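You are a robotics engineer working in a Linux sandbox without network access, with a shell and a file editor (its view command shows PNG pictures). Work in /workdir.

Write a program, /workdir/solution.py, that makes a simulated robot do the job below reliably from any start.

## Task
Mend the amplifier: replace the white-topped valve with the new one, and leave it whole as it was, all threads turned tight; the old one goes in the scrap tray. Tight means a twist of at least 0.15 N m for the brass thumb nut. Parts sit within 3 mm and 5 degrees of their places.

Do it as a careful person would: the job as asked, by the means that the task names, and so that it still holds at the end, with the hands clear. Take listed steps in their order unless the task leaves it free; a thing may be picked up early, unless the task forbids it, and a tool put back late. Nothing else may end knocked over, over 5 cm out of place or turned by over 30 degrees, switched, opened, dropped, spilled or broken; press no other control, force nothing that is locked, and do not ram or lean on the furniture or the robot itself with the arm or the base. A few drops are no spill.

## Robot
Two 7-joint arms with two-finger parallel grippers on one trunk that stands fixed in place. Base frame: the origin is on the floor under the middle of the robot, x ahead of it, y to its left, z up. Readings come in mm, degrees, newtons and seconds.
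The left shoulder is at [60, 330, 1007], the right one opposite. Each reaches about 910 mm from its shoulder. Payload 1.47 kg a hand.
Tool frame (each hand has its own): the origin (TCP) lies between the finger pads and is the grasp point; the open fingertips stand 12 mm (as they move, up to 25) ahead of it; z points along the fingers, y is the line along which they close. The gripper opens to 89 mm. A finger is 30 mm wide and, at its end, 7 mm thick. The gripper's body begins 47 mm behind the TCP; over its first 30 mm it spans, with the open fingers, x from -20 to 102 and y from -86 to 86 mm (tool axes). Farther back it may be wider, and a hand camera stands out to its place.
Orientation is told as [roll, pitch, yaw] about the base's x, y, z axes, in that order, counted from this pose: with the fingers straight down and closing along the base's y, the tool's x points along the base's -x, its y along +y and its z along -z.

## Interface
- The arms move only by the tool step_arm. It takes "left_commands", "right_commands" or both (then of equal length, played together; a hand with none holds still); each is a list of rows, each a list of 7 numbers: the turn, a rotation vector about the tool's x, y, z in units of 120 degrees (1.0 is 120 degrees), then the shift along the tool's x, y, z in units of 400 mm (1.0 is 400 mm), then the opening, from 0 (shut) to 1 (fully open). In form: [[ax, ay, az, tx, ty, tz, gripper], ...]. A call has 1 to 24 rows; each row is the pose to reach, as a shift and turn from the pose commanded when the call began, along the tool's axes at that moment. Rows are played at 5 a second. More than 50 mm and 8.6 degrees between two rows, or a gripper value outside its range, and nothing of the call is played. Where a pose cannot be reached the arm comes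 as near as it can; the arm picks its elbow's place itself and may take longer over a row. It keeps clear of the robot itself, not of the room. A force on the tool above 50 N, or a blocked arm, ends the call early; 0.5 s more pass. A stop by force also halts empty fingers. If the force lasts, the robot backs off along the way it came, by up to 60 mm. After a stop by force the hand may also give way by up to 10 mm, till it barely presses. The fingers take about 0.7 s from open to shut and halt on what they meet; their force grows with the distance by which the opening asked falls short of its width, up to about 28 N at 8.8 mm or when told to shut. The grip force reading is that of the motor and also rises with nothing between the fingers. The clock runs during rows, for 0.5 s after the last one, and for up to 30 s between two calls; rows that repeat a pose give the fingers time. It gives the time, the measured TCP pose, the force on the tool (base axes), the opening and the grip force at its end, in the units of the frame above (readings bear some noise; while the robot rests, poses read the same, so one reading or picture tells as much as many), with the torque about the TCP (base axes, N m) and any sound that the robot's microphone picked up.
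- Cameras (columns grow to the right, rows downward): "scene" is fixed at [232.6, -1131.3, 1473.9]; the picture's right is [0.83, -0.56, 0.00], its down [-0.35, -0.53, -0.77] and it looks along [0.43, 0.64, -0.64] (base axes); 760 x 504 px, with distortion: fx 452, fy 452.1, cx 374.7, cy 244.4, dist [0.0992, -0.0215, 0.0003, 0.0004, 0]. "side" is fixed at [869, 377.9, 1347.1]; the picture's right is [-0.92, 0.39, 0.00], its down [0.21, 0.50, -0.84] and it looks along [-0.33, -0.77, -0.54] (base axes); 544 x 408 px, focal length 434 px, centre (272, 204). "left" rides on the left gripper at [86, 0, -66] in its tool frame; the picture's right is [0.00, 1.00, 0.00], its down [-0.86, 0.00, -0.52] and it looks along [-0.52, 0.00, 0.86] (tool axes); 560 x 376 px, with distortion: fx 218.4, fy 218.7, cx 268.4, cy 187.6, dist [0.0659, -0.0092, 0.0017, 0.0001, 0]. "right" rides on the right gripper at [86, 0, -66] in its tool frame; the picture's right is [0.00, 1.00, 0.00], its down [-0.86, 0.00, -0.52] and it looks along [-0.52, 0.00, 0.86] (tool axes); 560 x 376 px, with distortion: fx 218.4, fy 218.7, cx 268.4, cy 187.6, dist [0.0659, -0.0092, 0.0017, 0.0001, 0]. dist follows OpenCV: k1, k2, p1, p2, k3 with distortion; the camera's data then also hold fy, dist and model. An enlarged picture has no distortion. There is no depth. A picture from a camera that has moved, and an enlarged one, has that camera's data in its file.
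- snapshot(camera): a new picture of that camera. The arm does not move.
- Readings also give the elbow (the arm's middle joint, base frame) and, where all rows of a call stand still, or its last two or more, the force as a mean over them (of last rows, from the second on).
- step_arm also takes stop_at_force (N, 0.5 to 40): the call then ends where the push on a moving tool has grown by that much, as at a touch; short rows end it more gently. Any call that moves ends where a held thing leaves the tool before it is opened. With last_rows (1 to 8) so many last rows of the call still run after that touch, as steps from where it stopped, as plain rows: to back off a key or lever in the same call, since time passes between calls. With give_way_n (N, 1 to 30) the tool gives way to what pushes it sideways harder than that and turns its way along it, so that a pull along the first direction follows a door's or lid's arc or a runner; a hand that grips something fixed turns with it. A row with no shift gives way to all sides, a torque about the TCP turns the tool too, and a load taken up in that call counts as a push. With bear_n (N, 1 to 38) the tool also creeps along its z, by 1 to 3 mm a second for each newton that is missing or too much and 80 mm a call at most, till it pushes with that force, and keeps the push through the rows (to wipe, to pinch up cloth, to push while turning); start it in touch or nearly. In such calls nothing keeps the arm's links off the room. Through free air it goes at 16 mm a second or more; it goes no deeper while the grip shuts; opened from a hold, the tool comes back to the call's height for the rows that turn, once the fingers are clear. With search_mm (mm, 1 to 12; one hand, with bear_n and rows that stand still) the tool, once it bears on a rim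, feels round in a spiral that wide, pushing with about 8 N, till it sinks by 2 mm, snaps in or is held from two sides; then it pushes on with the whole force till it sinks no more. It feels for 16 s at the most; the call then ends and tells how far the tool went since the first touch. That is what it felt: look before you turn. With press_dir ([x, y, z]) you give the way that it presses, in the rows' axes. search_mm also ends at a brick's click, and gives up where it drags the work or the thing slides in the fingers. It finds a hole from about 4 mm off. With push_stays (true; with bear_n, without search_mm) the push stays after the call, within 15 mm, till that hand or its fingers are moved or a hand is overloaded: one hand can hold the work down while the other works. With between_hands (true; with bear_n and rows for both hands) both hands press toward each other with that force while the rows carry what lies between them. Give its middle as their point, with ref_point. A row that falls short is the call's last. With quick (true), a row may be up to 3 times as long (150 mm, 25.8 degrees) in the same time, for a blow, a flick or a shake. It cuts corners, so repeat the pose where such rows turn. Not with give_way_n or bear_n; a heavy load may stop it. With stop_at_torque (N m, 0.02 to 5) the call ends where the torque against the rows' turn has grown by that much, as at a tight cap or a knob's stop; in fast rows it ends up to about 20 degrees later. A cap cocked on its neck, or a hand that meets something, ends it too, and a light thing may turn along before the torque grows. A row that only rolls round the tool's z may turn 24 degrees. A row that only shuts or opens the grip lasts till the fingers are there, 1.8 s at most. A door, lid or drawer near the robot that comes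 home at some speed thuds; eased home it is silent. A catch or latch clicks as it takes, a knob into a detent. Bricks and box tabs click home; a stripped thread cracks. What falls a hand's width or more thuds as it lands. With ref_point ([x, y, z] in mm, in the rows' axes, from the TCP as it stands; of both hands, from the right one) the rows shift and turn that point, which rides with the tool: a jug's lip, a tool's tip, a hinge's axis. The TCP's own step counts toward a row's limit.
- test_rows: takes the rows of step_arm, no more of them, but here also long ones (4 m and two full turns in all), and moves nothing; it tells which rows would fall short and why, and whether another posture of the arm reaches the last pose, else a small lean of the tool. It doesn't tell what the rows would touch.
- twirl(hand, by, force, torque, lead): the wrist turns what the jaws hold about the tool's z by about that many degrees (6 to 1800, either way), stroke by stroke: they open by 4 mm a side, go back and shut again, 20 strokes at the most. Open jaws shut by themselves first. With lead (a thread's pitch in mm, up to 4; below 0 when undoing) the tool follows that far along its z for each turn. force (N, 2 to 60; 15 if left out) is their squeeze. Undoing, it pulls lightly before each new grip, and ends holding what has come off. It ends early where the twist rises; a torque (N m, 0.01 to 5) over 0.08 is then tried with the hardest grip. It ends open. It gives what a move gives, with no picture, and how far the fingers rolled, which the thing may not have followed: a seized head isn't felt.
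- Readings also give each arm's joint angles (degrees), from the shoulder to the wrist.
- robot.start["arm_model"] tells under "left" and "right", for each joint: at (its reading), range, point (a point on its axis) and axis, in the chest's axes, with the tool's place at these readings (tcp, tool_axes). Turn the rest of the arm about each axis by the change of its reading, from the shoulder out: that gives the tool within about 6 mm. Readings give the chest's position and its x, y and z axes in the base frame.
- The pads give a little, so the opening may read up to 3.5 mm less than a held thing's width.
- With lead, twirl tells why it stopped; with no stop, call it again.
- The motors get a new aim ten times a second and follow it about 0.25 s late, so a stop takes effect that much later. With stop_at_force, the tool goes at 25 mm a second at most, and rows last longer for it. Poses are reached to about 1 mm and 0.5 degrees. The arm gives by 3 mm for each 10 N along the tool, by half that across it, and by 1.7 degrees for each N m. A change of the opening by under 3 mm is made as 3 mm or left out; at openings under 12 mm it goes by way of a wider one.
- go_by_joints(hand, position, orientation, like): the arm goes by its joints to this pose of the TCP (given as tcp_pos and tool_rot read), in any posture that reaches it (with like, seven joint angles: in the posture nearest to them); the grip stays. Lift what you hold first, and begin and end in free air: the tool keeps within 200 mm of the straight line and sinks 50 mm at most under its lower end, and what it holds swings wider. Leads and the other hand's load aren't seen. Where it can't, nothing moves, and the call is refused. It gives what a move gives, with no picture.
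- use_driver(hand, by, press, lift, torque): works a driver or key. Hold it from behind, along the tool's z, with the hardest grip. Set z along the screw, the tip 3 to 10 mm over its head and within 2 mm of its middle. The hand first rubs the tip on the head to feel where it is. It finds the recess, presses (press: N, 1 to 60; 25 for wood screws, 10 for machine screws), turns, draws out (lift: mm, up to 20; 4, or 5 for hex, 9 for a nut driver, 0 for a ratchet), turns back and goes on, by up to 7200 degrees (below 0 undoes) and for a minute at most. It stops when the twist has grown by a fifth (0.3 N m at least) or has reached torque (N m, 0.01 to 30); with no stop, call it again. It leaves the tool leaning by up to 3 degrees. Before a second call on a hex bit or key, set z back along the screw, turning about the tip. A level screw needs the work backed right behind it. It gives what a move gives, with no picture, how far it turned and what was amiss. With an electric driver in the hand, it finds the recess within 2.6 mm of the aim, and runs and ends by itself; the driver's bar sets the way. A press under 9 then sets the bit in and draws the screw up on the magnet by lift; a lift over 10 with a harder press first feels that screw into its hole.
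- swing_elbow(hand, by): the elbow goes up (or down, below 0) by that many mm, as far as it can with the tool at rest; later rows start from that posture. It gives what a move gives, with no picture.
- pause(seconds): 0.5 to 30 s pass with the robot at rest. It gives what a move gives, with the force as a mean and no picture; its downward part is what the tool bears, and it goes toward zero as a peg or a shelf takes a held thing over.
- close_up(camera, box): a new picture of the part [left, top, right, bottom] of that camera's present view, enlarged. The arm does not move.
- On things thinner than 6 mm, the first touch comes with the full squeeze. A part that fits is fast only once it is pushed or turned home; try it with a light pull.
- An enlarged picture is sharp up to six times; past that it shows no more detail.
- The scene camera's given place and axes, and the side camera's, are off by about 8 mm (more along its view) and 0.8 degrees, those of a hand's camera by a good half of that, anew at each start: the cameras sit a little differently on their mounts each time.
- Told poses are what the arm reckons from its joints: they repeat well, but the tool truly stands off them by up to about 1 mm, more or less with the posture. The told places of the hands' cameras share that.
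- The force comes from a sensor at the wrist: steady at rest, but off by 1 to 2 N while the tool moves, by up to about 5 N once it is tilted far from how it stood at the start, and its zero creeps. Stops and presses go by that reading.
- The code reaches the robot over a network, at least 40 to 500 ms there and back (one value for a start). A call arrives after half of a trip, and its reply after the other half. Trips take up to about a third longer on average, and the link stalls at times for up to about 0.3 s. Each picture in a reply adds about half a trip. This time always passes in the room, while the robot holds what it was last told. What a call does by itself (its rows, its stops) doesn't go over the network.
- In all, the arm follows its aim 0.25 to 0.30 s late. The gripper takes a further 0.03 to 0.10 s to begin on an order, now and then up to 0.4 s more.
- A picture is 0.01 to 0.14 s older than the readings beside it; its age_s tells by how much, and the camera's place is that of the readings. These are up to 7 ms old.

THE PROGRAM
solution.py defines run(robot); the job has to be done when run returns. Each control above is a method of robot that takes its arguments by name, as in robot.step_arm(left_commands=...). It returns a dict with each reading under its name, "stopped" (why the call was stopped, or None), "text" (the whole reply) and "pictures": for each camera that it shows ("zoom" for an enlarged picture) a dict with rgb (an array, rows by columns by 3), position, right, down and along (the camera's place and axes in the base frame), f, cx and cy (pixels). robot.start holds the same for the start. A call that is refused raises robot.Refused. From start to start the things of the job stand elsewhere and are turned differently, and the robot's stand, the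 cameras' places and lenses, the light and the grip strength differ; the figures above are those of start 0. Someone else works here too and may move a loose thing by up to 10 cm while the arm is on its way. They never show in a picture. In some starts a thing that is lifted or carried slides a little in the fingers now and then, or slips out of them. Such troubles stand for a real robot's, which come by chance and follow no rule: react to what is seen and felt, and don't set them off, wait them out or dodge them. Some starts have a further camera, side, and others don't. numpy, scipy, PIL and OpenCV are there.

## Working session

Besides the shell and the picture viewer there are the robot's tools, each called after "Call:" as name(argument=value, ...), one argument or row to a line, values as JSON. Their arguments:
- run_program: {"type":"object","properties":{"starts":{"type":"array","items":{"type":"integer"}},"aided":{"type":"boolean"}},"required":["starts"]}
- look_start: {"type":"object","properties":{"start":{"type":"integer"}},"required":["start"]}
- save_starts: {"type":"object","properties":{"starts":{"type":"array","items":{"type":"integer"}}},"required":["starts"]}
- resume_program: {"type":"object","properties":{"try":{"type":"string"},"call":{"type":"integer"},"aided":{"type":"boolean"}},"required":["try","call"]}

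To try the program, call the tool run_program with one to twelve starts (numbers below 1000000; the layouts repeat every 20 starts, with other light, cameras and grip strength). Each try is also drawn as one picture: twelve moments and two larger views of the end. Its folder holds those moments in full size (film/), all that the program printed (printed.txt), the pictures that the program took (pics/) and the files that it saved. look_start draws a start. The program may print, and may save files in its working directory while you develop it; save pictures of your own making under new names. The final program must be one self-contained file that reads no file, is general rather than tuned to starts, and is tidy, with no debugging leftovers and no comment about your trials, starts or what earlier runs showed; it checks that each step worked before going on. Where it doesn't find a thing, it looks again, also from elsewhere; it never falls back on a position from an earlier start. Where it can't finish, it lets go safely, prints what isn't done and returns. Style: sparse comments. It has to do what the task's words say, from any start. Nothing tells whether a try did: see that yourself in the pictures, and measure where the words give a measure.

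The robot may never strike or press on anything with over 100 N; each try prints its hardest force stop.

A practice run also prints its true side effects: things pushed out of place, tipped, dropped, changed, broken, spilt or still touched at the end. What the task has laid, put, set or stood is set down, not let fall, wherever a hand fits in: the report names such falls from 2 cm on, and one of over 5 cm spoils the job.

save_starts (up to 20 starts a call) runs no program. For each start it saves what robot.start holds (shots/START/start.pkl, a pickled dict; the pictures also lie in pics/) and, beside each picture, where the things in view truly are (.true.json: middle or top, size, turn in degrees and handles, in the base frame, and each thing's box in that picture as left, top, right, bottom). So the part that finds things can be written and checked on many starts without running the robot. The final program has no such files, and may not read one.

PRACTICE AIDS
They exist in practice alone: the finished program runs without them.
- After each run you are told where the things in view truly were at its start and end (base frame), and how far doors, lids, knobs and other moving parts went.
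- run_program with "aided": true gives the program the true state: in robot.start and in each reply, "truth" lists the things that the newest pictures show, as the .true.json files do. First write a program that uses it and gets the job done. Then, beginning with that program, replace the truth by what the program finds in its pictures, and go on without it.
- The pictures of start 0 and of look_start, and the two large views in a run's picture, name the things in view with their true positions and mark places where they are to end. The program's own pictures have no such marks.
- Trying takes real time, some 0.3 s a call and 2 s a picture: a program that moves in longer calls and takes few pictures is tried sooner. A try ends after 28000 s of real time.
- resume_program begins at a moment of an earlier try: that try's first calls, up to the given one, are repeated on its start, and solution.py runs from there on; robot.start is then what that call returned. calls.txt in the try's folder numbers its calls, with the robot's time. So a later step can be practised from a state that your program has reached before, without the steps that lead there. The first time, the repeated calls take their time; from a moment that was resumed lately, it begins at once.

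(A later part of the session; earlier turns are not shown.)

```bash
cd /workdir && wc -l src/*.py && ls dev
```

```text
  125 src/10_geometry.py
  109 src/20_arm.py
  142 src/30_view.py
  151 src/32_edges.py
  417 src/40_things.py
  267 src/50_hand.py
  445 src/60_workshop.py
  358 src/70_repair.py
    9 src/90_main.py
 2023 total
a.png
b.png
bare.pkl
base.py
build.sh
cal.pkl
cal0.pkl
ed.py
kin0.py
lay2.pkl
layout.py
layouts.pkl
lib.py
logs.py
m2.sh
m_left_0.png
m_left_1.png
m_right_0.png
m_right_1.png
m_scene_0.png
m_scene_1.png
main.py
mk_bare.py
mk_fits.py
mk_lay.py
mock.py
mock2.py
mont.py
opt.py
opt_x.py
plan.py
rec.py
restore.py
sb.sh
sheet.py
solution_v1.py
summ.py
t_cal.py
t_cal2.py
t_cal3.py
t_col.py
t_geo.py
t_geo0.py
t_geo2.py
t_geo3.py
t_get.py
t_held.py
t_ik.py
t_inhand.py
t_map.py
t_moved.py
t_moved2.py
t_path.py
t_q.py
t_rows.py
t_seek.py
t_show.py
t_spots.py
t_sup.py
t_v.py
t_vseek.py
t_vseek2.py
t_wide.py
vseek.pkl
x_alley.py
x_collect.py
x_drop.py
x_ins.py
x_move.py
x_res.py
x_slip.py
```

```bash
cd /workdir && cat src/10_geometry.py src/20_arm.py
```

```text
"""Replace the white-topped valve of a valve amplifier. Lengths are in mm, angles in degrees."""
import collections
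import copy
import functools
import itertools

import cv2
import numpy as np
from scipy.spatial.transform import Rotation

X, Y, Z = np.eye(3)
BENCH = 740.0
JAWS = 88.8
NOTHING = np.zeros((0, 4))


class Setback(Exception):
    """A step did not work."""


class Moved(Setback):
    """Something was found in another place, so a step needs a new plan."""


# ---------------------------------------------------------------- poses (4 x 4, often stacked)

def unit(v):
    return v / np.maximum(np.linalg.norm(v, axis=-1, keepdims=True), 1e-9)


def shift(v):
    v = np.asarray(v, float)
    T = np.tile(np.eye(4), v.shape[:-1] + (1, 1))
    T[..., :3, 3] = v
    return T


def turn(rotvec):
    v = np.asarray(rotvec, float)
    T = np.tile(np.eye(4), v.shape[:-1] + (1, 1))
    T[..., :3, :3] = Rotation.from_rotvec(v.reshape(-1, 3), degrees=True).as_matrix().reshape(v.shape + (3,))
    return T


def about(axis, angle):
    return turn(np.multiply.outer(np.asarray(angle, float), axis))


def up(height):
    return shift(np.multiply.outer(np.asarray(height, float), Z))


def flat(x, y, z, yaw=0.0):
    return shift(np.stack(np.broadcast_arrays(x, y, z), -1)) @ about(Z, yaw)


def inv(T):
    return np.linalg.inv(T)


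def pos(T):
    return T[..., :3, 3]


def apply(T, points):
    return np.asarray(points, float) @ np.swapaxes(T[..., :3, :3], -1, -2) + pos(T)[..., None, :]


def rotvec(T):
    return Rotation.from_matrix(T[:3, :3]).as_rotvec(degrees=True)


def azimuth(v):
    return np.degrees(np.arctan2(v[..., 1], v[..., 0]))


def yaw_of(T):
    return azimuth(T[..., :3, 0])


def slant(T):
    return np.degrees(np.arccos(np.clip(T[..., 2, 2], -1, 1)))


def wrap(angle):
    return (angle + 180) % 360 - 180


def gap(A, B):
    return np.linalg.norm(pos(A) - pos(B), axis=-1)


def swing(A, B):
    return np.degrees(np.arccos(np.clip((np.sum(A[..., :3, :3] * B[..., :3, :3], (-1, -2)) - 1) / 2, -1, 1)))


def between(A, B, shares):
    shares = np.asarray(shares, float)[:, None]
    return shift(shares * (pos(B) - pos(A))) @ A @ turn(shares * rotvec(inv(A) @ B))


def back(T, distance):
    """A tool pose drawn back along the fingers."""
    return T @ up(-np.asarray(distance, float))


def ring(radius, height, angles):
    a = np.radians(angles)
    return np.stack(np.broadcast_arrays(radius * np.cos(a), radius * np.sin(a), height), -1)


def grid(*axes):
    return [a.ravel() for a in np.meshgrid(*axes, indexing="ij")]


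def lattice(xs, ys, zs):
    return np.stack(grid(xs, ys, zs), -1).astype(float)


def circle(step):
    return np.arange(-180., 180, step)


DOWN = about(Y, 180)


# ---------------------------------------------------------------- the arms

def tip_reach(opening):
    return np.sqrt(55 ** 2 - (opening / 2 - 9) ** 2) - 29.8


def hand_balls(opening):
    """Balls (x, y, z, radius) that cover fingers, gripper and camera, in the tool frame."""
    tip = tip_reach(opening)
    balls = [(0, 0, -142, 56), (0, 0, -180, 58), (86, 0, -74, 27), (62, 0, -115, 25)]
    for side in (-1, 1):
        balls += [(0, side * y, z, r) for y, z, r in ((12, -67, 22), (26, -86, 28), (20, -112, 38))]
        balls += [(0, side * (opening / 4 + 31), tip / 2 - 76, 19)]
        for back, out, r in ((3.5, 3.5, 3.5), (13, 4.5, 4.5), (23, 6, 6), (33, 8, 8), (45, 14, 11), (59, 23, 13)):
            balls += [(x * (17 - r), side * (opening / 2 + out), tip - back, r) for x in (-1, 0, 1)]
    return np.array(balls)


def placed(T, balls):
    centres = apply(T, balls[:, :3])
    return np.concatenate([centres, np.broadcast_to(balls[:, 3:], centres.shape[:-1] + (1,))], -1)


def beside(x, y, prism):
    """Level distance from a prism: (x, y, yaw, half length, half width, corner radius, top)."""
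    px, py, yaw, hx, hy, r, _ = prism
    c, s, dx, dy = np.cos(np.radians(yaw)), np.sin(np.radians(yaw)), x - px, y - py
    return np.hypot(np.maximum(abs(c * dx + s * dy) - hx, 0), np.maximum(abs(c * dy - s * dx) - hy, 0)) - r


def clearance(balls, prisms):
    x, y, z, radius = np.moveaxis(balls, -1, 0)
    least = np.full(x.shape, 1000.0)
    for prism in prisms:
        least = np.minimum(least, np.hypot(np.maximum(beside(x, y, prism), 0), np.maximum(z - prism[6], 0)))
    return (least - radius).min(-1)


def ground(x, y, prisms):
    return np.max([np.full(np.shape(x), BENCH)] + [(beside(x, y, prism) <= 0) * prism[6] for prism in prisms], 0)


def headroom(balls):
    return (balls[..., 2] - balls[..., 3]).min(-1) - BENCH


class Chain:
    """Kinematics of one arm; solved with the elbow in the arm's upright plane."""

    def __init__(self, model, chest):
        self.limits = np.array(model["range"], float)
        self.points = np.array(model["point"]) + chest
        self.axes = unit(np.array(model["axis"]))
        self.tool = shift(np.array(model["tcp"]) + chest)
        self.tool[:3, :3] = Rotation.from_matrix(np.array(model["tool_axes"]).T).as_matrix()
        links = self.links(-np.array(model["at"]))
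        self.points = np.array([apply(T, [p])[0] for T, p in zip(links, self.points)])
        self.axes = np.round([T[:3, :3] @ a for T, a in zip(links, self.axes)])
        self.tool = links[-1] @ self.tool
        self.shoulder = self.points[0]

    def links(self, q):
        T, out = np.eye(4), []
        for i in range(7):
            T = T @ shift(self.points[i]) @ about(self.axes[i], q[..., i]) @ shift(-self.points[i])
            out.append(T)
        return out

    def place(self, q):
        """The tool's pose, and balls that cover forearm and wrist."""
        links = self.links(q)
        elbow, wrist, knuckle = (apply(links[i], self.points[i:i + 1]) for i in (3, 5, 6))
        centres = np.concatenate([elbow + k * (wrist - elbow) for k in (0, .3, .6, 1)] + [knuckle], -2)
        radii = np.broadcast_to(np.array([[85], [70], [75], [80], [62.]]), centres.shape[:-1] + (1,))
        return links[-1] @ self.tool, np.concatenate([centres, radii], -1)

    def solve(self, T):
        """Joint angles for stacked poses, and a cost of each posture (infinite if out of reach)."""
        upper, fore = self.points[3] - self.shoulder, self.points[5] - self.points[3]
        offset = pos(self.tool) - self.points[5]
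        a, b = np.linalg.norm(upper), np.linalg.norm(fore)
        z, p = T[..., :3, 2], pos(T) - self.shoulder
        hinge = unit(np.cross(z, np.cross(np.cross(Z, p - offset[2] * z), z)))
        for _ in range(14):
            wrist = p - offset[2] * z - offset[0] * np.cross(hinge, z)
            out, far = unit(wrist * [1, 1, 0]), np.linalg.norm(wrist, axis=-1)
            bend = np.arccos(np.clip((far ** 2 - a * a - b * b) / (2 * a * b), -1, 1))
            lift = np.arccos(wrist[..., 2] / far) - np.arctan2(b * np.sin(bend), a + b * np.cos(bend))
            pitch = (lift + bend - np.arctan2(fore[0], fore[2]))[..., None]
            forearm, normal = out * np.sin(pitch) + Z * np.cos(pitch), np.cross(Z, out)
            step = np.cross(z, forearm)
            miss = np.sum(hinge * forearm, -1)
            step = unit(step * np.sign(np.sum(step * hinge, -1, keepdims=True)))
            used, hinge = hinge, unit(hinge + .6 * step * np.minimum(1, 30 * abs(miss))[..., None])

        def angle(u, v, axis):
            return np.arctan2(np.sum(np.cross(u, v) * axis, -1), np.sum(u * v, -1))

        q2 = lift - np.arctan2(upper[0], upper[2])
        q = np.degrees(np.stack([np.arctan2(out[..., 1], out[..., 0]), q2, 0 * q2, pitch[..., 0] - q2,
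                                 angle(normal, used, forearm), angle(forearm, z, used),
                                 angle(used, -T[..., :3, 1], z)], -1)) * self.axes.sum(-1)
        room = np.minimum(q - self.limits[:, 0], self.limits[:, 1] - q).min(-1)
        fine = (far < a + b - 5) & (far > 230) & (abs(miss) < .01) & (room > 22) & (q[..., 1] > -65)
        stretch = np.clip((far - (a + b - 45)) / 40, 0, 1)
        cost = 2.5 * stretch ** 2 + 3 * stretch ** 10 + (q[..., 6] / 150) ** 4 + (q[..., 4] / 90) ** 2
        return q, np.where(fine, cost + np.exp(-(q[..., 5] / 15) ** 2), np.inf)
```

```bash
cd /workdir && cat src/30_view.py src/32_edges.py
```

```text
# ---------------------------------------------------------------- pictures

CAMERA = shift([86.2, 0, -65.8]) @ about(Y, -31.15) @ about(Z, 90)


def ramp(value, low, high):
    return np.clip((value - low) / (high - low), 0, 1)


def sample(image, uv):
    flat_uv = uv.reshape(-1, 2).astype(np.float32)
    padded = np.resize(flat_uv, (-(-len(flat_uv) // 1024), 1024, 2))
    values = cv2.remap(image, padded, None, cv2.INTER_LINEAR, borderMode=cv2.BORDER_REPLICATE)
    return values.reshape(-1, *image.shape[2:])[:len(flat_uv)].reshape(uv.shape[:-1] + image.shape[2:])


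def hidden(points, eye, balls):
    """Which points lie behind one of the balls."""
    rays, centres = points - eye, balls[:, :3] - eye
    along = unit(rays) @ centres.T
    return ((np.sum(centres ** 2, -1) - along ** 2 < balls[:, 3] ** 2) & (along > 0)
            & (along < np.linalg.norm(rays, axis=-1, keepdims=True))).any(-1)


class View:
    """A picture with its camera; a hand's camera is corrected by what is known of its mount."""

    def __init__(self, picture, hand=None):
        self.rgb = picture["rgb"]
        self.size = np.array(self.rgb.shape[1::-1])
        self.focal = np.array([picture["f"], picture.get("fy", picture["f"])])
        self.centre = np.array([picture["cx"], picture["cy"]])
        self.dist = picture.get("dist", np.zeros(5))
        self.told = shift(picture["position"])
        self.told[:3, :3] = Rotation.from_matrix(
            np.array([picture["right"], picture["down"], picture["along"]]).T).as_matrix()
        self.hand, self.blurred, self.blockers = hand, {}, NOTHING
        self.clear = np.zeros(self.rgb.shape[:2], np.uint8)
        self.clear[2:-2, 2:-2] = 1
        if hand:
            hand.offsets.append(pos(hand.pose) - pos(self.told @ inv(CAMERA)))
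            self.bias = np.mean(hand.offsets, 0)
            self.blockers = placed(self.tool, hand.load)
            self.hide_fingers(self.tool, hand.opening, 1 if hand.calibrated else 4)

    @property
    def tool(self):
        return shift(self.bias) @ self.told @ inv(CAMERA)

    @property
    def pose(self):
        return self.tool @ self.hand.camera if self.hand else self.told

    def pixels(self, points):
        T = self.pose
        p = (points - pos(T)) @ T[:3, :3]
        x, y = np.moveaxis(p[..., :2] / np.maximum(p[..., 2:], 1e-3), -1, 0)
        k1, k2, p1, p2, k3 = self.dist
        r = np.minimum(x * x + y * y, 3)
        bent = [x * k + 2 * p1 * x * y + p2 * (r + 2 * x * x), y * k + p1 * (r + 2 * y * y) + 2 * p2 * x * y]
        return np.clip(self.centre + self.focal * np.stack(bent, -1), -9999, 9999)

    def hide_fingers(self, tool, opening, spare=1):
        tip = tip_reach(opening)
        parts = [[(x, y, z) for x in (-40, 25) for y in (-70, 70) for z in (-47, -60)]]
        for side in (-1, 1):
            parts.append([(x * (16 + spare), side * (opening / 2 + out), tip - depth) for x in (-1, 1) for depth, out in
                          ((-spare, -spare), (-spare, 6 + spare), (45, -spare), (45, 14 + spare))])
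            parts.append([(x * 15, side * y, z) for x in (-1, 1) for y, z in
                          ((opening / 2 + 2, tip - 45), (opening / 2 + 28, tip - 48), (15, -60), (65, -60))])
        for part in parts:
            uv = self.pixels(apply(tool, part))
            cv2.fillConvexPoly(self.clear, cv2.convexHull(uv.astype(np.int32)), 0)

    def sees(self, points):
        return (sample(self.clear, self.pixels(points)) > 0) & ~hidden(points, pos(self.pose), self.blockers)

    def smooth(self, width):
        return cv2.GaussianBlur(self.rgb.astype(np.float32), (0, 0), width)

    def lifted(self, width):
        """The smoothed picture with its shadows lifted, to find edges in."""
        width = round(width, 1)
        if width not in self.blurred:
            self.blurred = {width: 18 * np.sqrt(self.smooth(width) + 4)}
        return self.blurred[width]

    def colours(self):
        """Maps of how much each pixel is of a kind, judged against the grey-blue of the bench."""
        small = self.smooth(3)[::6, ::6].reshape(-1, 3) + 4
        small = small[small.mean(1) >= np.percentile(small.mean(1), 45)]
        blueness = small[:, 2] / small[:, 0]
        bench = np.median(small[blueness >= np.percentile(blueness, 80)], 0)
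        log = np.log((self.smooth(.8) + 10) / (bench + 6))
        red, yellow, light = log[..., 0] - log[..., 1], log[..., 1] - log[..., 2], log.mean(-1)
        return {
            "red": ramp(red, .2, .45) * ramp(red - yellow, 0, .2),
            "brass": ramp(yellow, .35, .65) * ramp(yellow - red, 0, .2),
            "wood": ramp(yellow, .12, .22) * ramp(yellow, .8, .6) * ramp(red, .45, .3) * ramp(light, -.45, -.15),
            "blue": ramp(yellow, -.1, -.3),
            "dark": ramp(light, -.35, -.75),
            "paper": ramp(light, .1, .3) * ramp(abs(yellow), .22, .15),
            "bench": ramp(abs(red + yellow), .17, .09) * ramp(light, -.55, -.3) * ramp(light, .4, .25),
        }


def overhead(views, kind, x, y, z, grow=0):
    """The share of the views in which each place of a level grid is of this kind."""
    points = np.stack(np.broadcast_arrays(x, y, z), -1)
    total, count = 0, .01
    for view in views:
        seen = view.sees(points)
        values = sample(view.colours[kind], view.pixels(points)) * seen
        total = total + cv2.dilate(values, np.ones((2 * grow + 1,) * 2)) * seen
        count = count + seen
    return (total / np.maximum(count, min(len(views), 1.5))).astype(np.float32)


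def around(point, radius):
    return point[0] - radius, point[0] + radius, point[1] - radius, point[1] + radius


def seek(views, patches, yaws, area=(50, 1150, -1100, 900), step=5, avoid=(), props=()):
    """Level poses, on the bench or on props, at which the patches fit best, each with its score."""
    x, y = np.meshgrid(np.arange(area[0], area[1], step), np.arange(area[2], area[3], step), indexing="ij")
    z, scores, layers = ground(x, y, props), np.zeros((len(yaws),) + x.shape, np.float32), {}
    pad = int(max(np.linalg.norm(places[:, :2], axis=1).max() for _, places, _, _ in patches) / step) + 2
    for kind, places, weight, slack in patches:
        for place, cells in zip(places, np.swapaxes(apply(about(Z, yaws), places), 0, 1)):
            key = kind, place[2], slack
            if key not in layers:
                layers[key] = np.pad(overhead(views, kind, x, y, z + place[2], int(slack / step + .5)), pad)
            for score, (i, j) in zip(scores, np.round(cells[:, :2] / step).astype(int) + pad):
                score += weight / len(places) * layers[key][i:i + x.shape[0], j:j + x.shape[1]]
    scores[:, ground(x, y, avoid) > BENCH] = -9
    while True:
        k, i, j = np.unravel_index(scores.argmax(), scores.shape)
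        yield flat(x[i, j], y[i, j], z[i, j], yaws[k]), scores.max() / sum(max(p[2], 0) for p in patches)
        scores[:, np.hypot(x - x[i, j], y - y[i, j]) < 20] = -9

# ---------------------------------------------------------------- fitting outlines to pictures
# An outline has a row per point: place (3), direction (3), and +1 or -1 if its inside is lighter or darker.

def arc(x, y, z, radius, light=0, angles=np.arange(0, 360, 15)):
    return np.c_[ring(radius, z, angles) + [x, y, 0], ring(1, 0, np.add(angles, 90)), np.full(len(angles), light)]


def stroke(a, b, light=0, spacing=5):
    a, b = np.array(a, float), np.array(b, float)
    count = int(np.linalg.norm(b - a) / spacing) + 2
    points = np.linspace(a, b, count + 2)[1:-1]
    return np.c_[points, np.tile(unit(b - a), (count, 1)), np.full(count, light)]


def flanks(eye, radius, z0, z1, light=0, spacing=2):
    """The two edges of an upright cylinder, seen from eye."""
    half = np.degrees(np.arccos(min(radius / max(np.hypot(*eye[:2]), 1e-6), 1)))
    low, high = (ring(radius, z, azimuth(eye) + np.array([half, -half])) for z in (z0, z1))
    return np.vstack([stroke(low[0], high[0], light, spacing), stroke(high[1], low[1], light, spacing)])


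def rim(eye, z, radius, side=0, light=0):
    """The near (side 0) or far (side 180) half of a cylinder's rim."""
    return arc(0, 0, z, radius, light, azimuth(eye) + side + np.arange(-72, 73, 8.))


def dome(eye, z, radius):
    ray = eye - z * Z
    across = unit(np.cross(ray, X + .01 * Y))
    axes = np.array([across, np.cross(unit(ray), across), unit(ray)])
    sine = radius / np.linalg.norm(ray)
    rows = arc(0, 0, radius * sine, radius * np.sqrt(1 - sine ** 2), 0, np.arange(0, 360, 8.))
    rows = np.c_[rows[:, :3] @ axes + z * Z, rows[:, 3:6] @ axes, rows[:, 6]]
    return rows[rows[:, 2] > z - 3]


def frame(x0, x1, y0, y1, z, light=0, spacing=5):
    corners = [(x0, y0, z), (x1, y0, z), (x1, y1, z), (x0, y1, z)]
    return np.vstack([stroke(a, b, light, spacing) for a, b in zip(corners, corners[1:] + corners[:1])])


class Trace:
    """An outline as one picture should show it."""

    def __init__(self, view, outline, T):
        rows = outline(apply(inv(T), [pos(view.pose)])[0])
        seen = view.sees(apply(T, rows[:, :3]))
        rows, self.count = rows[seen], max(seen.sum(), .4 * len(seen))
        self.view, self.points, self.light = view, rows[:, :3], rows[:, 6]
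        along = unit(view.pixels(apply(T, rows[:, :3] + .1 * rows[:, 3:6])) - self.pixels(T))
        self.normal = along[:, ::-1] * [1, -1]
        self.scale = view.focal[0] / ((apply(T, self.points) - pos(view.pose)) @ view.pose[:3, 2])

    def pixels(self, T):
        return self.view.pixels(apply(T, self.points))

    def strength(self, uv, image, width):
        slope = sample(image, uv + width * self.normal) - sample(image, uv - width * self.normal)
        return np.where(self.light, np.maximum(self.light * slope.mean(-1), 0), np.sqrt((slope ** 2).mean(-1)))

    def score(self, T, blur):
        """How well stacked poses lie on edges that are about blur mm wide."""
        width = max(blur * np.median(self.scale) / 2, .8)
        return np.tanh(self.strength(self.pixels(T), self.view.lifted(width), width) / 14).sum(-1) / self.count

    def match(self, T, reach):
        """Finds the edge across each point, within reach mm."""
        uv, steps = self.pixels(T), np.linspace(-1, 1, 33)[:, None]
        width = max(.15 * np.median(self.scale), .9)
        offsets = steps * np.maximum(reach * self.scale, 2)
        s = self.strength(uv + offsets[..., None] * self.normal, self.view.lifted(width), width)
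        peak = (s[1:-1] >= s[:-2]) & (s[1:-1] > s[2:])
        k, i = (np.sqrt(s[1:-1]) * peak * (1 - .6 * steps[1:-1] ** 2)).argmax(0) + 1, np.arange(len(uv))
        a, b, c = s[k - 1, i], s[k, i], s[k + 1, i]
        found = offsets[k, i] + (offsets[1] - offsets[0]) * (c - a) / np.maximum(4 * b - 2 * a - 2 * c, 1e-6)
        self.weight = peak[k - 1, i] * np.clip((b - 3) / 8, 0, 1)
        self.found = uv + np.where(self.weight > 0, found, 0)[:, None] * self.normal

    def misses(self, T):
        return np.sum((self.pixels(T) - self.found) * self.normal, -1) / self.scale

    def support(self, T, tolerance=.6):
        return np.sum(self.weight * (abs(self.misses(T)) < tolerance)) / self.count


def solve_pose(traces, place, p, spread, noise):
    """Robust fit of the numbers that place() turns into a pose; spread is how far each is likely to be off 0."""
    def misses(p):
        T = place(p)
        return np.concatenate([t.misses(T) for t in traces])

    trust = np.concatenate([t.weight for t in traces])
    for _ in range(4):
        r = misses(p)
        J = np.array([misses(p + d) - r for d in np.eye(len(p)) * .01]).T * 100
        step = np.zeros(len(p))
        for _ in range(5):
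            w = trust / (1 + ((r + J @ step) / noise) ** 2) ** 2 / (4 * noise) ** 2
            step = -np.linalg.solve(J.T * w @ J + np.diag(spread ** -2.), J.T * w @ r + p / spread ** 2)
        p = p + step
    return p


def scan(views, outline, T, shifts, turns, blur):
    """The best few of these shifts and turns of T, given in its own axes, each with its score."""
    found = []
    for base in T @ turns:
        poses = shift(shifts @ T[:3, :3].T) @ base
        traces = [trace for trace in (Trace(view, outline, base) for view in views) if len(trace.points) > 8]
        if traces:
            scores = sum(trace.score(poses, blur) for trace in traces) / len(views)
            found.append((poses[scores.argmax()], scores.max()))
    return sorted(found, key=lambda fit: -fit[1])[:3]


def best(fits, default=None):
    return max(fits, key=lambda fit: fit[1], default=(default, 0))


def span(reach, step):
    return step * np.arange(-int(reach / step), int(reach / step) + 1)


def refine(view, outline, T, spread, reaches=(2, 1.2, .8)):
    """Fits T by those shifts and turns whose spread is not 0; gives it with the share of edges met."""
    spread = np.array(spread, float)
    free = np.eye(6)[spread > 0]

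    def place(p):
        return T @ shift((p @ free)[:3]) @ turn((p @ free)[3:])

    p = np.zeros(len(free))
    for reach in reaches:
        trace = Trace(view, outline, place(p))
        if len(trace.points) <= 8:
            return T, 0
        trace.match(place(p), reach)
        p = solve_pose([trace], place, p, free @ spread, reach / 2.5)
    return place(p), trace.support(place(p))


def locate(view, outline, T, spread):
    """Searches for an outline within the spread (three shifts, three turns) of T, in its own axes."""
    size = np.linalg.norm(outline(500 * Z)[:, :3], axis=1).max()
    for step in max(max(spread[:3]) / 8, .8) * 1.2 ** np.arange(12):
        spans = [span(*pair) for pair in zip(spread, [step] * 3 + [np.degrees(1.5 * step / size)] * 3)]
        if np.prod([len(values) for values in spans]) < 12000:
            break
    guesses = scan([view], outline, T, lattice(*spans[:3]), turn(lattice(*spans[3:])), step) + [(T, 0)]
    return best(refine(view, outline, guess, spread, (max(2 * step, 2), 2, 1.2, .8)) for guess, _ in guesses)
```

```bash
cd /workdir && cat src/40_things.py
```

```text
# ---------------------------------------------------------------- the things
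# Patches are (kind, places, weight, slack), placed from a thing's middle and from the bench.

def grip(lean, height, depth, roll=0, aside=0):
    """A tool pose that closes across a thing's z axis at a height, the tips reaching depth past that place."""
    return (up(height) @ about(Y, -np.asarray(lean)) @ about(Z, np.add(roll, 180)) @ DOWN
            @ flat(aside, 0, np.add(depth, -24.6)))


class Thing:
    """Its pose is kept relative to a parent: another thing, a hand, or None for the room."""
    resting, balls, patches = np.eye(4), NOTHING, ()
    least_support, viewing, obliquity, slide = .6, 170, 0, 5

    def __init__(self, name):
        self.name, self.parent, self.offset = name, None, None
        self.sure = self.propped = False
        self.home = self.perch = None

    @property
    def pose(self):
        return self.offset if self.parent is None else self.parent.pose @ self.offset

    @property
    def in_hand(self):
        return isinstance(self.parent, Hand)

    @property
    def stored(self):
        rest = up(BENCH) @ self.resting
        return self.parent is None and abs(pos(self.pose - rest)[2]) < 2 and abs(slant(self.pose) - slant(rest)) < 4

    def put(self, pose, parent=None):
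        self.parent, self.offset = parent, pose if parent is None else inv(parent.pose) @ pose

    def mount(self, parent, home):
        self.parent, self.offset, self.home, self.sure = parent, home, home.copy(), True

    def lose(self, spot):
        self.put(spot @ self.resting)
        self.sure = self.propped = False

    def box(self, x, y, half_x, half_y, radius, top):
        x, y, top = apply(self.pose, [[x, y, top]])[0]
        return x, y, yaw_of(self.pose), half_x, half_y, radius, top

    def prisms(self):
        return [(x, y, 0, 0, 0, r, z + r) for x, y, z, r in placed(self.pose, self.balls)]

    def extent(self, margin):
        points = apply(self.pose, self.outline(500 * Z)[:, :3])
        return (points[:, None] + ring(margin, 0, circle(45))).reshape(-1, 3)

    def spread(self, pose, reach):
        return reach, reach, 0, 0, 0, min(reach, 12)

    def fit(self, view, reach):
        return locate(view, self.outline, self.pose, self.spread(self.pose, reach))

    def likeliest(self, spots, view):
        return next(spots)

    def seated(self, perch):
        """Poses and spreads in which it may sit in a perch."""
        return [(perch, self.spread(perch, 4))]

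    def toppled(self, perch):
        """Poses and spreads in which it may have fallen about a perch."""
        return []

    def shuns(self, other):
        """Whether it cannot lie where the other stands."""
        return not (isinstance(self, Holder) or isinstance(other, Holder)) or isinstance(other, (Amplifier, Tray))

    def places(self):
        """Its pose, and those that are the same by symmetry."""
        return self.pose[None]

    def layings(self, spots, costs):
        """Poses in which it is let go to rest on these spots, and their costs."""
        return spots @ self.resting, costs

    def settled(self, laying):
        return laying


class Amplifier(Thing):
    """Its x points to the front panel, its y along the row of valves."""
    turns = circle(4)
    least_support, viewing = .42, 290
    balls = np.array([[-49, y, 80, 38] for y in (-115, -75, 80, 112)], float)
    patches = [("brass", lattice([40], [-82, 82], [160]), 1.5, 8),
               ("blue", lattice([-50], [-18, 24], [82]), 1, 8),
               ("dark", lattice([40], [-60, -36, -12, 12], [145]), .5, 0),
               ("dark", lattice([-48], [-115, -80, 80, 110], [95]), .7, 0),
               ("red", lattice([85], [-120, -60, 0, 50], [30]), .7, 5),
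               ("red", lattice([-48, 40], [-110, 0, 110], [30]), -.5, 0),
               ("wood", lattice([-48, 40], [-110, 0, 110], [30]), -1, 0)]

    def outline(self, eye):
        return np.vstack([arc(-49.8, y, 102.4, 12.2, 1) for y in (-18, 24)]
                         + [arc(40, y, 96.5, r, light) for y in (-127.8, 127.8) for r, light in ((4.55, -1), (10.2, 1))]
                         + [frame(-70.45, -28.5, -133.9, -50.3, 115.1, 0, 14), frame(-65.1, -28.4, 60.1, 131.7, 105.5, 0, 14)])

    def spread(self, pose, reach):
        return reach, reach, 0, 0, 0, reach / 2

    def fit(self, view, reach):
        """One picture tells less than the four that placed it, so only a clear move counts."""
        pose, support = super().fit(view, reach)
        return self.pose if gap(pose, self.pose) < 3 and swing(pose, self.pose) < 1.5 else pose, support

    def prisms(self):
        return [self.box(*box) for box in (
            (0, 0, 86, 151, 0, 51), (95, 88, 10, 34, 0, 43), (-50, -93, 36, 44, 0, 116), (-47, 95, 33, 38, 0, 107),
            (-50, 3, 0, 21, 15, 105), *[(40, side * y, 0, 0, radius, top) for side in (-1, 1)
                                        for y, radius, top in ((128, 12.5, 98), (82, 5.5, 148), (82, 3, 161))])]


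class Socket(Thing):
    """Its origin is the middle of the valve that it takes."""
    least_support = .4

    def outline(self, eye):
        return np.vstack([rim(eye, -36, 17, 0, 1), arc(0, 0, -36, 4.45, -1, np.arange(45, 320, 20))]
                         + [arc(*ring(8.73, -36, angle), 1.28, -1, circle(60)) for angle in circle(45) + 22.5])

    def spread(self, pose, reach):
        return 4, 4, 0, 0, 0, 0

    def prisms(self):
        return [self.box(0, 0, 0, 0, 17, -36)]


class Leaflet(Thing):
    turns = circle(4)
    patches = [("paper", np.vstack([lattice([90 - .7 * z], ys, [z]) for z in (10, 120, 250)]), weight, slack)
               for ys, weight, slack in (([-200, -100, 0, 100, 200], 1, 5), ([-235, 235], -.7, 0))]
    patches += [("paper", lattice([120], [-180, -90, 0, 90, 180], [0]), -.5, 0)]

    def prisms(self):
        return [self.box(-5 - .35 * z, 0, 105 - .35 * z, 220, 15, z + 45) for z in range(0, 265, 45)]


class Tray(Thing):
    turns, viewing, least_support = np.arange(0, 180, 6.), 220, .5
    patches = [("red", lattice([-45, 0, 45], [-58, -20, 20, 58], [20]), 1, 0),
               ("red", lattice([-68, 68], [-50, 0, 50], [20]), -.3, 0),
               ("red", lattice([-35, 35], [-83, 83], [20]), -.2, 0)]

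    def outline(self, eye):
        rows = np.vstack([frame(-55, 55, -70, 70, 30, 0, 8), frame(-52, 52, -67, 67, 30, 0, 8)])
        return rows[(abs(rows[:, 0]) < 45) | (abs(rows[:, 1]) < 60)]

    def prisms(self):
        return ([self.box(x, 0, 0, 68, 3, 31) for x in (-53.5, 53.5)]
                + [self.box(0, y, 53, 0, 3, 31) for y in (-68.5, 68.5)] + [self.box(0, 0, 55, 70, 0, 4)])

    def beds(self):
        """Where a valve can lie in it, and what each place costs."""
        x, y, yaw = grid([-14, 0, 14], [-8, 0, 8], circle(15))
        beds = flat(x, y, 4, yaw)
        slack = ([36, 51] - abs(apply(beds, [[-35, 0, 0], [35, 0, 0]])[..., :2])).min((1, 2))
        return beds[slack > 7], 6 * np.exp(-slack[slack > 7] / 8)


class Holder(Thing):
    turns = np.arange(0, 90, 10.)
    patches = [("wood", np.vstack([ring(25, 12, circle(90)), ring(38, 12, circle(90) + 45)]), 1, 0),
               ("wood", ring(62, 12, circle(30)), -1.5, 0),
               ("bench", ring(62, 12, circle(30)), .5, 0)]

    def outline(self, eye):
        return np.vstack([arc(0, 0, 24, 11.4, -1), arc(0, 0, 24, 24.07), frame(-35, 35, -35, 35, 7.4)])

    def spread(self, pose, reach):
        return (2 * reach, 2 * reach, 0, 0, 0, 45) if reach > 10 else super().spread(pose, reach)

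    def prisms(self):
        return [self.box(0, 0, 35, 35, 0, 8), self.box(0, 0, 0, 0, 24.5, 24)]


class Nut(Thing):
    """Its origin is the middle of its underside."""
    width, gape, tight = 23.4, 34, False
    viewing, obliquity, height = 160, 30, 0
    turns, headings = np.zeros(1), circle(45)
    balls = np.array([[0, 0, 6.5, 12.5]])
    crest, girth = np.array([[0, 0, 8.2]]), 8
    rims = np.vstack([ring(radius, z, circle(20)) for radius, z in ((11.7, 13), (11.7, 3.4), (7, 0))])
    patches = [("bench", ring(5, 8, circle(90)), -1, 0),
               ("brass", ring(5, 8, circle(90)), 1.5, 0),
               ("brass", ring(24, 8, circle(45)), -1.5, 0),
               ("bench", ring(30, 6, circle(45)), .8, 0)]

    @staticmethod
    def on_side(pose):
        return 45 < slant(pose) < 135

    @staticmethod
    def leans(pose):
        return 4 < slant(pose) % 90 < 86

    @property
    def aloft(self):
        return self.parent is None and pos(self.pose)[2] > BENCH + 40

    def outline(self, eye):
        rise = unit(eye)[2]
        rows = [rim(eye, 13, 11.5), rim(eye, 3.4, 11.5)]
        if rise > .15:
            rows += [arc(0, 0, 13, 3.3, -1), rim(eye, 13, 11.5, 180)]
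        if rise < .15:
            rows += [rim(eye, 0, 7)]
        if rise < -.15:
            rows += [arc(0, 0, 0, 3.3, 1), rim(eye, 0, 7, 180)]
        if rise < -.6:
            rows += [rim(eye, 3.4, 11.5, 180)]
        if abs(rise) < .6:
            rows += [flanks(eye, 11.5, 3.4, 13, 0, 1)]
        return np.vstack(rows)

    def spread(self, pose, reach):
        if self.leans(pose):
            return min(reach, 5), min(reach, 5), min(reach, 5), 20, 20, 0
        return (0, reach, reach, 20, 0, 0) if self.on_side(pose) else (reach, reach, 0, 0, 0, 0)

    def tumbled(self, pose, eye, tilts, headings):
        """Other ways of lying on the same ground, in which its head shows in the same place."""
        tilt, heading = grid(tilts, headings)
        turned, head = about(Z, heading) @ about(Y, tilt) @ up(-8.2), apply(pose, [[0, 0, 8.2]])[0]
        heights = apply(pose, self.rims)[:, 2].min() - apply(turned, self.rims)[..., 2].min(1)
        return shift(eye + np.outer((heights - eye[2]) / (head - eye)[2], head - eye)) @ turned

    def fit(self, view, reach):
        """Far from its place it may lie in any way; the more brass a pose covers, the likelier it is."""
        def merit(fit):
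            hull = cv2.convexHull(view.pixels(apply(fit[0], self.rims)).astype(np.int32))
            inside = cv2.fillConvexPoly(np.zeros_like(view.clear), hull, 1)
            area = (22 * view.focal[0] / gap(view.pose, self.pose)) ** 2
            return fit[1] + (inside * view.colours["brass"]).sum() / area - .15 * self.leans(fit[0])

        fits = [super().fit(view, reach)]
        for tilts, step in (([0, 180], 360), ([90], 36), ([30, 60, 120, 150], 72)) if reach > 10 else ():
            if max(fits, key=merit)[1] < .78:
                poses = self.tumbled(fits[0][0], pos(view.pose), tilts, circle(step))
                fits += [locate(view, self.outline, pose, self.spread(pose, 9)) for pose in poses]
        return max(fits, key=merit)

    def shuns(self, other):
        return isinstance(other, (Nut, Leaflet))

    def places(self):
        return self.pose @ about(Z, [0] if self.in_hand else circle(6 if self.aloft else 15))

    def grips_from_above(self, aside=0):
        lean, aside = grid([0, 4, 8, 12, 20], aside)
        a = np.radians(lean)
        return grip(lean, 8, (6.1 - (15 + abs(aside)) * np.sin(a)) / np.cos(a), 0, aside), lean / 4 + abs(aside) / 2

    def grips(self, pose):
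        """Upright it is best taken from above; a corner of the pads reaches under things and turns it over."""
        lying = int(round(slant(pose) / 90))
        leans, height, inset = (([30, 45, 60], 8, 4.3), ([45, 55, 65, 78, 90, 110, 130], 8.2, 7),
                                ([120, 127, 135, 155, 180], 5.5, 4.3))[lying]
        lean, roll, side = grid(leans, [0, 180], [-1, 1])
        corners = grip(lean, height, inset, roll, side * (15 - inset)), 4 + lean / 15
        asides = span(12, 3) if self.aloft else [0, 9, -9]
        poses, costs = self.grips_from_above(asides)
        if lying == 1 or lying and not self.aloft:
            return corners
        return np.r_[up(13) @ DOWN @ poses if lying else poses, corners[0]], np.r_[costs + 8 * lying, corners[1]]

    def layings(self, spots, costs):
        tilt, height, extra = np.array([[0, 0, 0], [20, 11, 4], [35, 9, 4.5], [35, 13, 5], [52, 12, 7], [52, 19, 9],
                                        [90, 13, 14], [90, 22, 15], [180, 13, 20]]).T
        return (spots[:, None] @ up(height) @ about(Y, tilt)).reshape(-1, 4, 4), np.add.outer(costs, extra).ravel()

    def settled(self, laying):
        return flat(*pos(laying)[:2], BENCH)


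class Bar(Thing):
    """Its origin is the middle of its top, its y runs along it."""
    width, gape = 39, 58
    resting, viewing = up(12), 190
    turns, headings = np.arange(0, 180, 5.), circle(15)
    balls = np.array([[x, y, -6, 11] for x in (-11, 11) for y in np.linspace(-89, 89, 9)])
    crest, girth = lattice([0], [0, 60, -60], [0]), 0
    patches = [("bench", lattice([-11, 11], [-88, -60, -12, 12, 60, 88], [12]), -1, 0),
               ("dark", lattice([-11, 11], [-88, -60, -12, 12, 60, 88], [12]), .5, 0),
               ("bench", np.vstack([lattice([-38, 38], [-70, 0, 70], [6]), lattice([0], [-115, 115], [6])]), 1, 0)]

    def outline(self, eye):
        return np.vstack([frame(-19.5, 19.5, -98, 98, 0)] + [arc(0, y, 0, 9) for y in (-36, 36)]
                         + [arc(0, y, 0, 3.5, 0, circle(30)) for y in (-82, 82)])

    def spread(self, pose, reach):
        return (reach, reach, 4, 3, 6, 5) if self.propped else super().spread(pose, reach)

    def seated(self, perch):
        return [(perch, (3, 3, 0, 0, 0, 2))]

    def toppled(self, perch):
        return [(perch @ flat(x, 0, 8, yaw), (15, 25, 10, 10, 30, 8)) for x, yaw in zip(*grid([-15, 15], span(30, 15)))]

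    def lose(self, spot):
        super().lose(spot if abs(wrap(yaw_of(spot) - yaw_of(self.pose))) < 90 else spot @ about(Z, 180))

    def prisms(self):
        return super().prisms() if self.propped else [self.box(0, 0, 19.5, 98, 0, 0)]

    def grips(self, pose):
        along, spin, lean, roll = grid([0, 20, -20, 42, -42, 66, -66], [90, -90], [0, 10, 20], [0, 180])
        return flat(0, along, 0, spin) @ grip(lean, 0, 10.5 - .22 * lean, roll), lean / 4 + abs(along) / 4


class Valve(Thing):
    """Its z runs from the pins to the dome; once it is keyed, its x points through the red stripe."""
    width, gape, slide = 29.5, 43, 10
    keyed, snapped, tolerance = False, False, 3.8
    resting = up(15.3) @ about(Y, 91.3)
    turns, headings = circle(15), circle(30)
    balls = np.array([[0, 0, z, r] for z, r in ((-39, 11), (-26, 18), (-8, 15), (6, 15), (20, 15), (34.6, 15))])
    crest, girth = lattice([0], [0], [0, -26, 26]), 15

    def __init__(self, name, white=False):
        def along(xs, z=16):
            return lattice(xs, [-6, 6], [z])

        super().__init__(name)
        margins = np.vstack([lattice([-30, 0, 30], [-38, 38], [16]), lattice([-70, 70], [0], [16])])
        self.patches = [("red", along([-26], 20), .4, 0), ("red", along([0, 20, 39]), -1, 0)]
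        if white:
            self.patches += [("bench", along([-26, 39]), -1, 0), ("bench", margins, .6, 0),
                             ("dark", along([-26]), .7, 3), ("paper", along([36], 22), .7, 3)]
        else:
            self.patches += [("bench", along([-26, -13, 0, 13, 26, 39]), -1, 0), ("bench", margins, 1, 0),
                             ("dark", along([-26, 39]), 1, 3)]

    def likeliest(self, spots, view):
        """Glass has little colour of its own, so its outline decides among the first few spots."""
        def merit(spot):
            trial.lose(spot[0])
            return trial.fit(view, 11)[1] + .3 * spot[1]

        trial = copy.copy(self)
        return max(itertools.islice(spots, 8), key=merit)

    def lose(self, spot):
        super().lose(spot)
        self.keyed = self.snapped = False

    def outline(self, eye):
        rows = np.vstack([flanks(eye, 15.95, -35, -16, 0, 1.5), flanks(eye, 14.46, -12, 33, 0, 3),
                          rim(eye, -35.75, 15.95), rim(eye, -15.8, 15.95)])
        rows = rows[~hidden(rows[:, :3], eye, self.balls[2:] - [0, 0, 0, .8])]
        return np.vstack([rows, rim(eye, 24.3, 14.46), dome(eye, 34.6, 14.5)])

    def extent(self, margin):
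        return (apply(self.pose, [[0, 0, -34], [0, 0, 34]])[:, None] + (12 + margin) * np.r_[np.eye(3), -np.eye(3)]).reshape(-1, 3)

    def spread(self, pose, reach):
        if self.propped:
            return 5, reach, reach, 1.5 * reach, 5, 0
        return (reach, reach, 0, 1, 1, 0) if slant(pose) < 45 else (0, reach, reach, 1.5 * reach, 0, 0)

    def fit(self, view, reach):
        """Far from its place it may also lie the other way round."""
        turns = about(Z, [0, 180] if reach > 10 else [0])
        poses = shift(pos(self.pose)) @ turns @ shift(-pos(self.pose)) @ self.pose
        return best(locate(view, self.outline, pose, self.spread(pose, reach)) for pose in poses)

    def seated(self, perch):
        return [(perch, (4, 4, 12, 5, 5, 0))] if slant(perch) < 45 else [(perch, (0, 35, 25, 35, 0, 0))]

    def toppled(self, perch):
        heading, tilt = grid(circle(40), [25, 50, 75])
        poses = perch @ flat(0, 0, -38, heading) @ about(Y, tilt) @ up(42)
        return [(pose, (12, 16, 16, 18, 13, 0)) for pose in poses] if slant(perch) < 45 else []

    def places(self):
        free = not self.keyed and (self.propped or self.in_hand or slant(self.pose) < 45)
        return self.pose @ about(Z, circle(15) if free else [0])

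    def grips(self, pose):
        if self.keyed:
            spin, lean = grid(circle(6), [0, 8, 16, 24, 32, 42])
            return about(Z, spin) @ grip(lean, 24, 16 - lean / 6), lean / 6 + (abs(spin) > 56)
        if slant(pose) < 45:
            lean, height = grid([0, 10, 20, 30, -10, -20, -30], [24, 32])
            return grip(lean, height, 16 - abs(lean) / 6), abs(lean) / 15 + (height - 24) / 2
        lean, height, roll, below = grid([35, 45, 55, 65, 78, 90, 110, 130], [-27, 4, 16, 26], [0, 180], [12, 7])
        a = np.radians(lean)
        return (grip(lean, height, (below - 15 * abs(np.cos(a))) / np.sin(a), roll),
                abs(height - 4) / 20 + 20 / lean + (12 - below))

    def layings(self, spots, costs):
        tilts = np.array([91.3, 78, 70, 62])
        poses = spots[:, None] @ shift([-35.75, 0, 0]) @ about(Y, tilts) @ shift([-15.95, 0, 35.75])
        return poses.reshape(-1, 4, 4), np.add.outer(costs, (91.3 - tilts) / 12).ravel()

    def settled(self, laying):
        return laying @ shift([15.95, 0, -35.75]) @ about(Y, -slant(laying)) @ shift([35.75, 0, 0]) @ self.resting

    def stripe(self, view):
        """The angle from its x at which the red stripe shows, or None."""
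        angles = azimuth(apply(inv(self.pose), [pos(view.pose)])[0]) + np.arange(-76, 76, .5)
        points = apply(self.pose, ring(15.95, np.arange(-32, -18.)[:, None], angles))
        rgb = np.log(sample(view.smooth(1), view.pixels(points)) + 8)
        red = np.median((rgb[..., 0] - rgb[..., 1]) * view.sees(points), 0)
        band = np.flatnonzero(red > (red.max() + np.median(red)) / 2)
        if red.max() - np.median(red) > .4 and 20 < len(band) <= np.ptp(band) + 1 < 46 and 0 < band[0] < len(red) - 46:
            return wrap(angles[band].mean())
        return None
```

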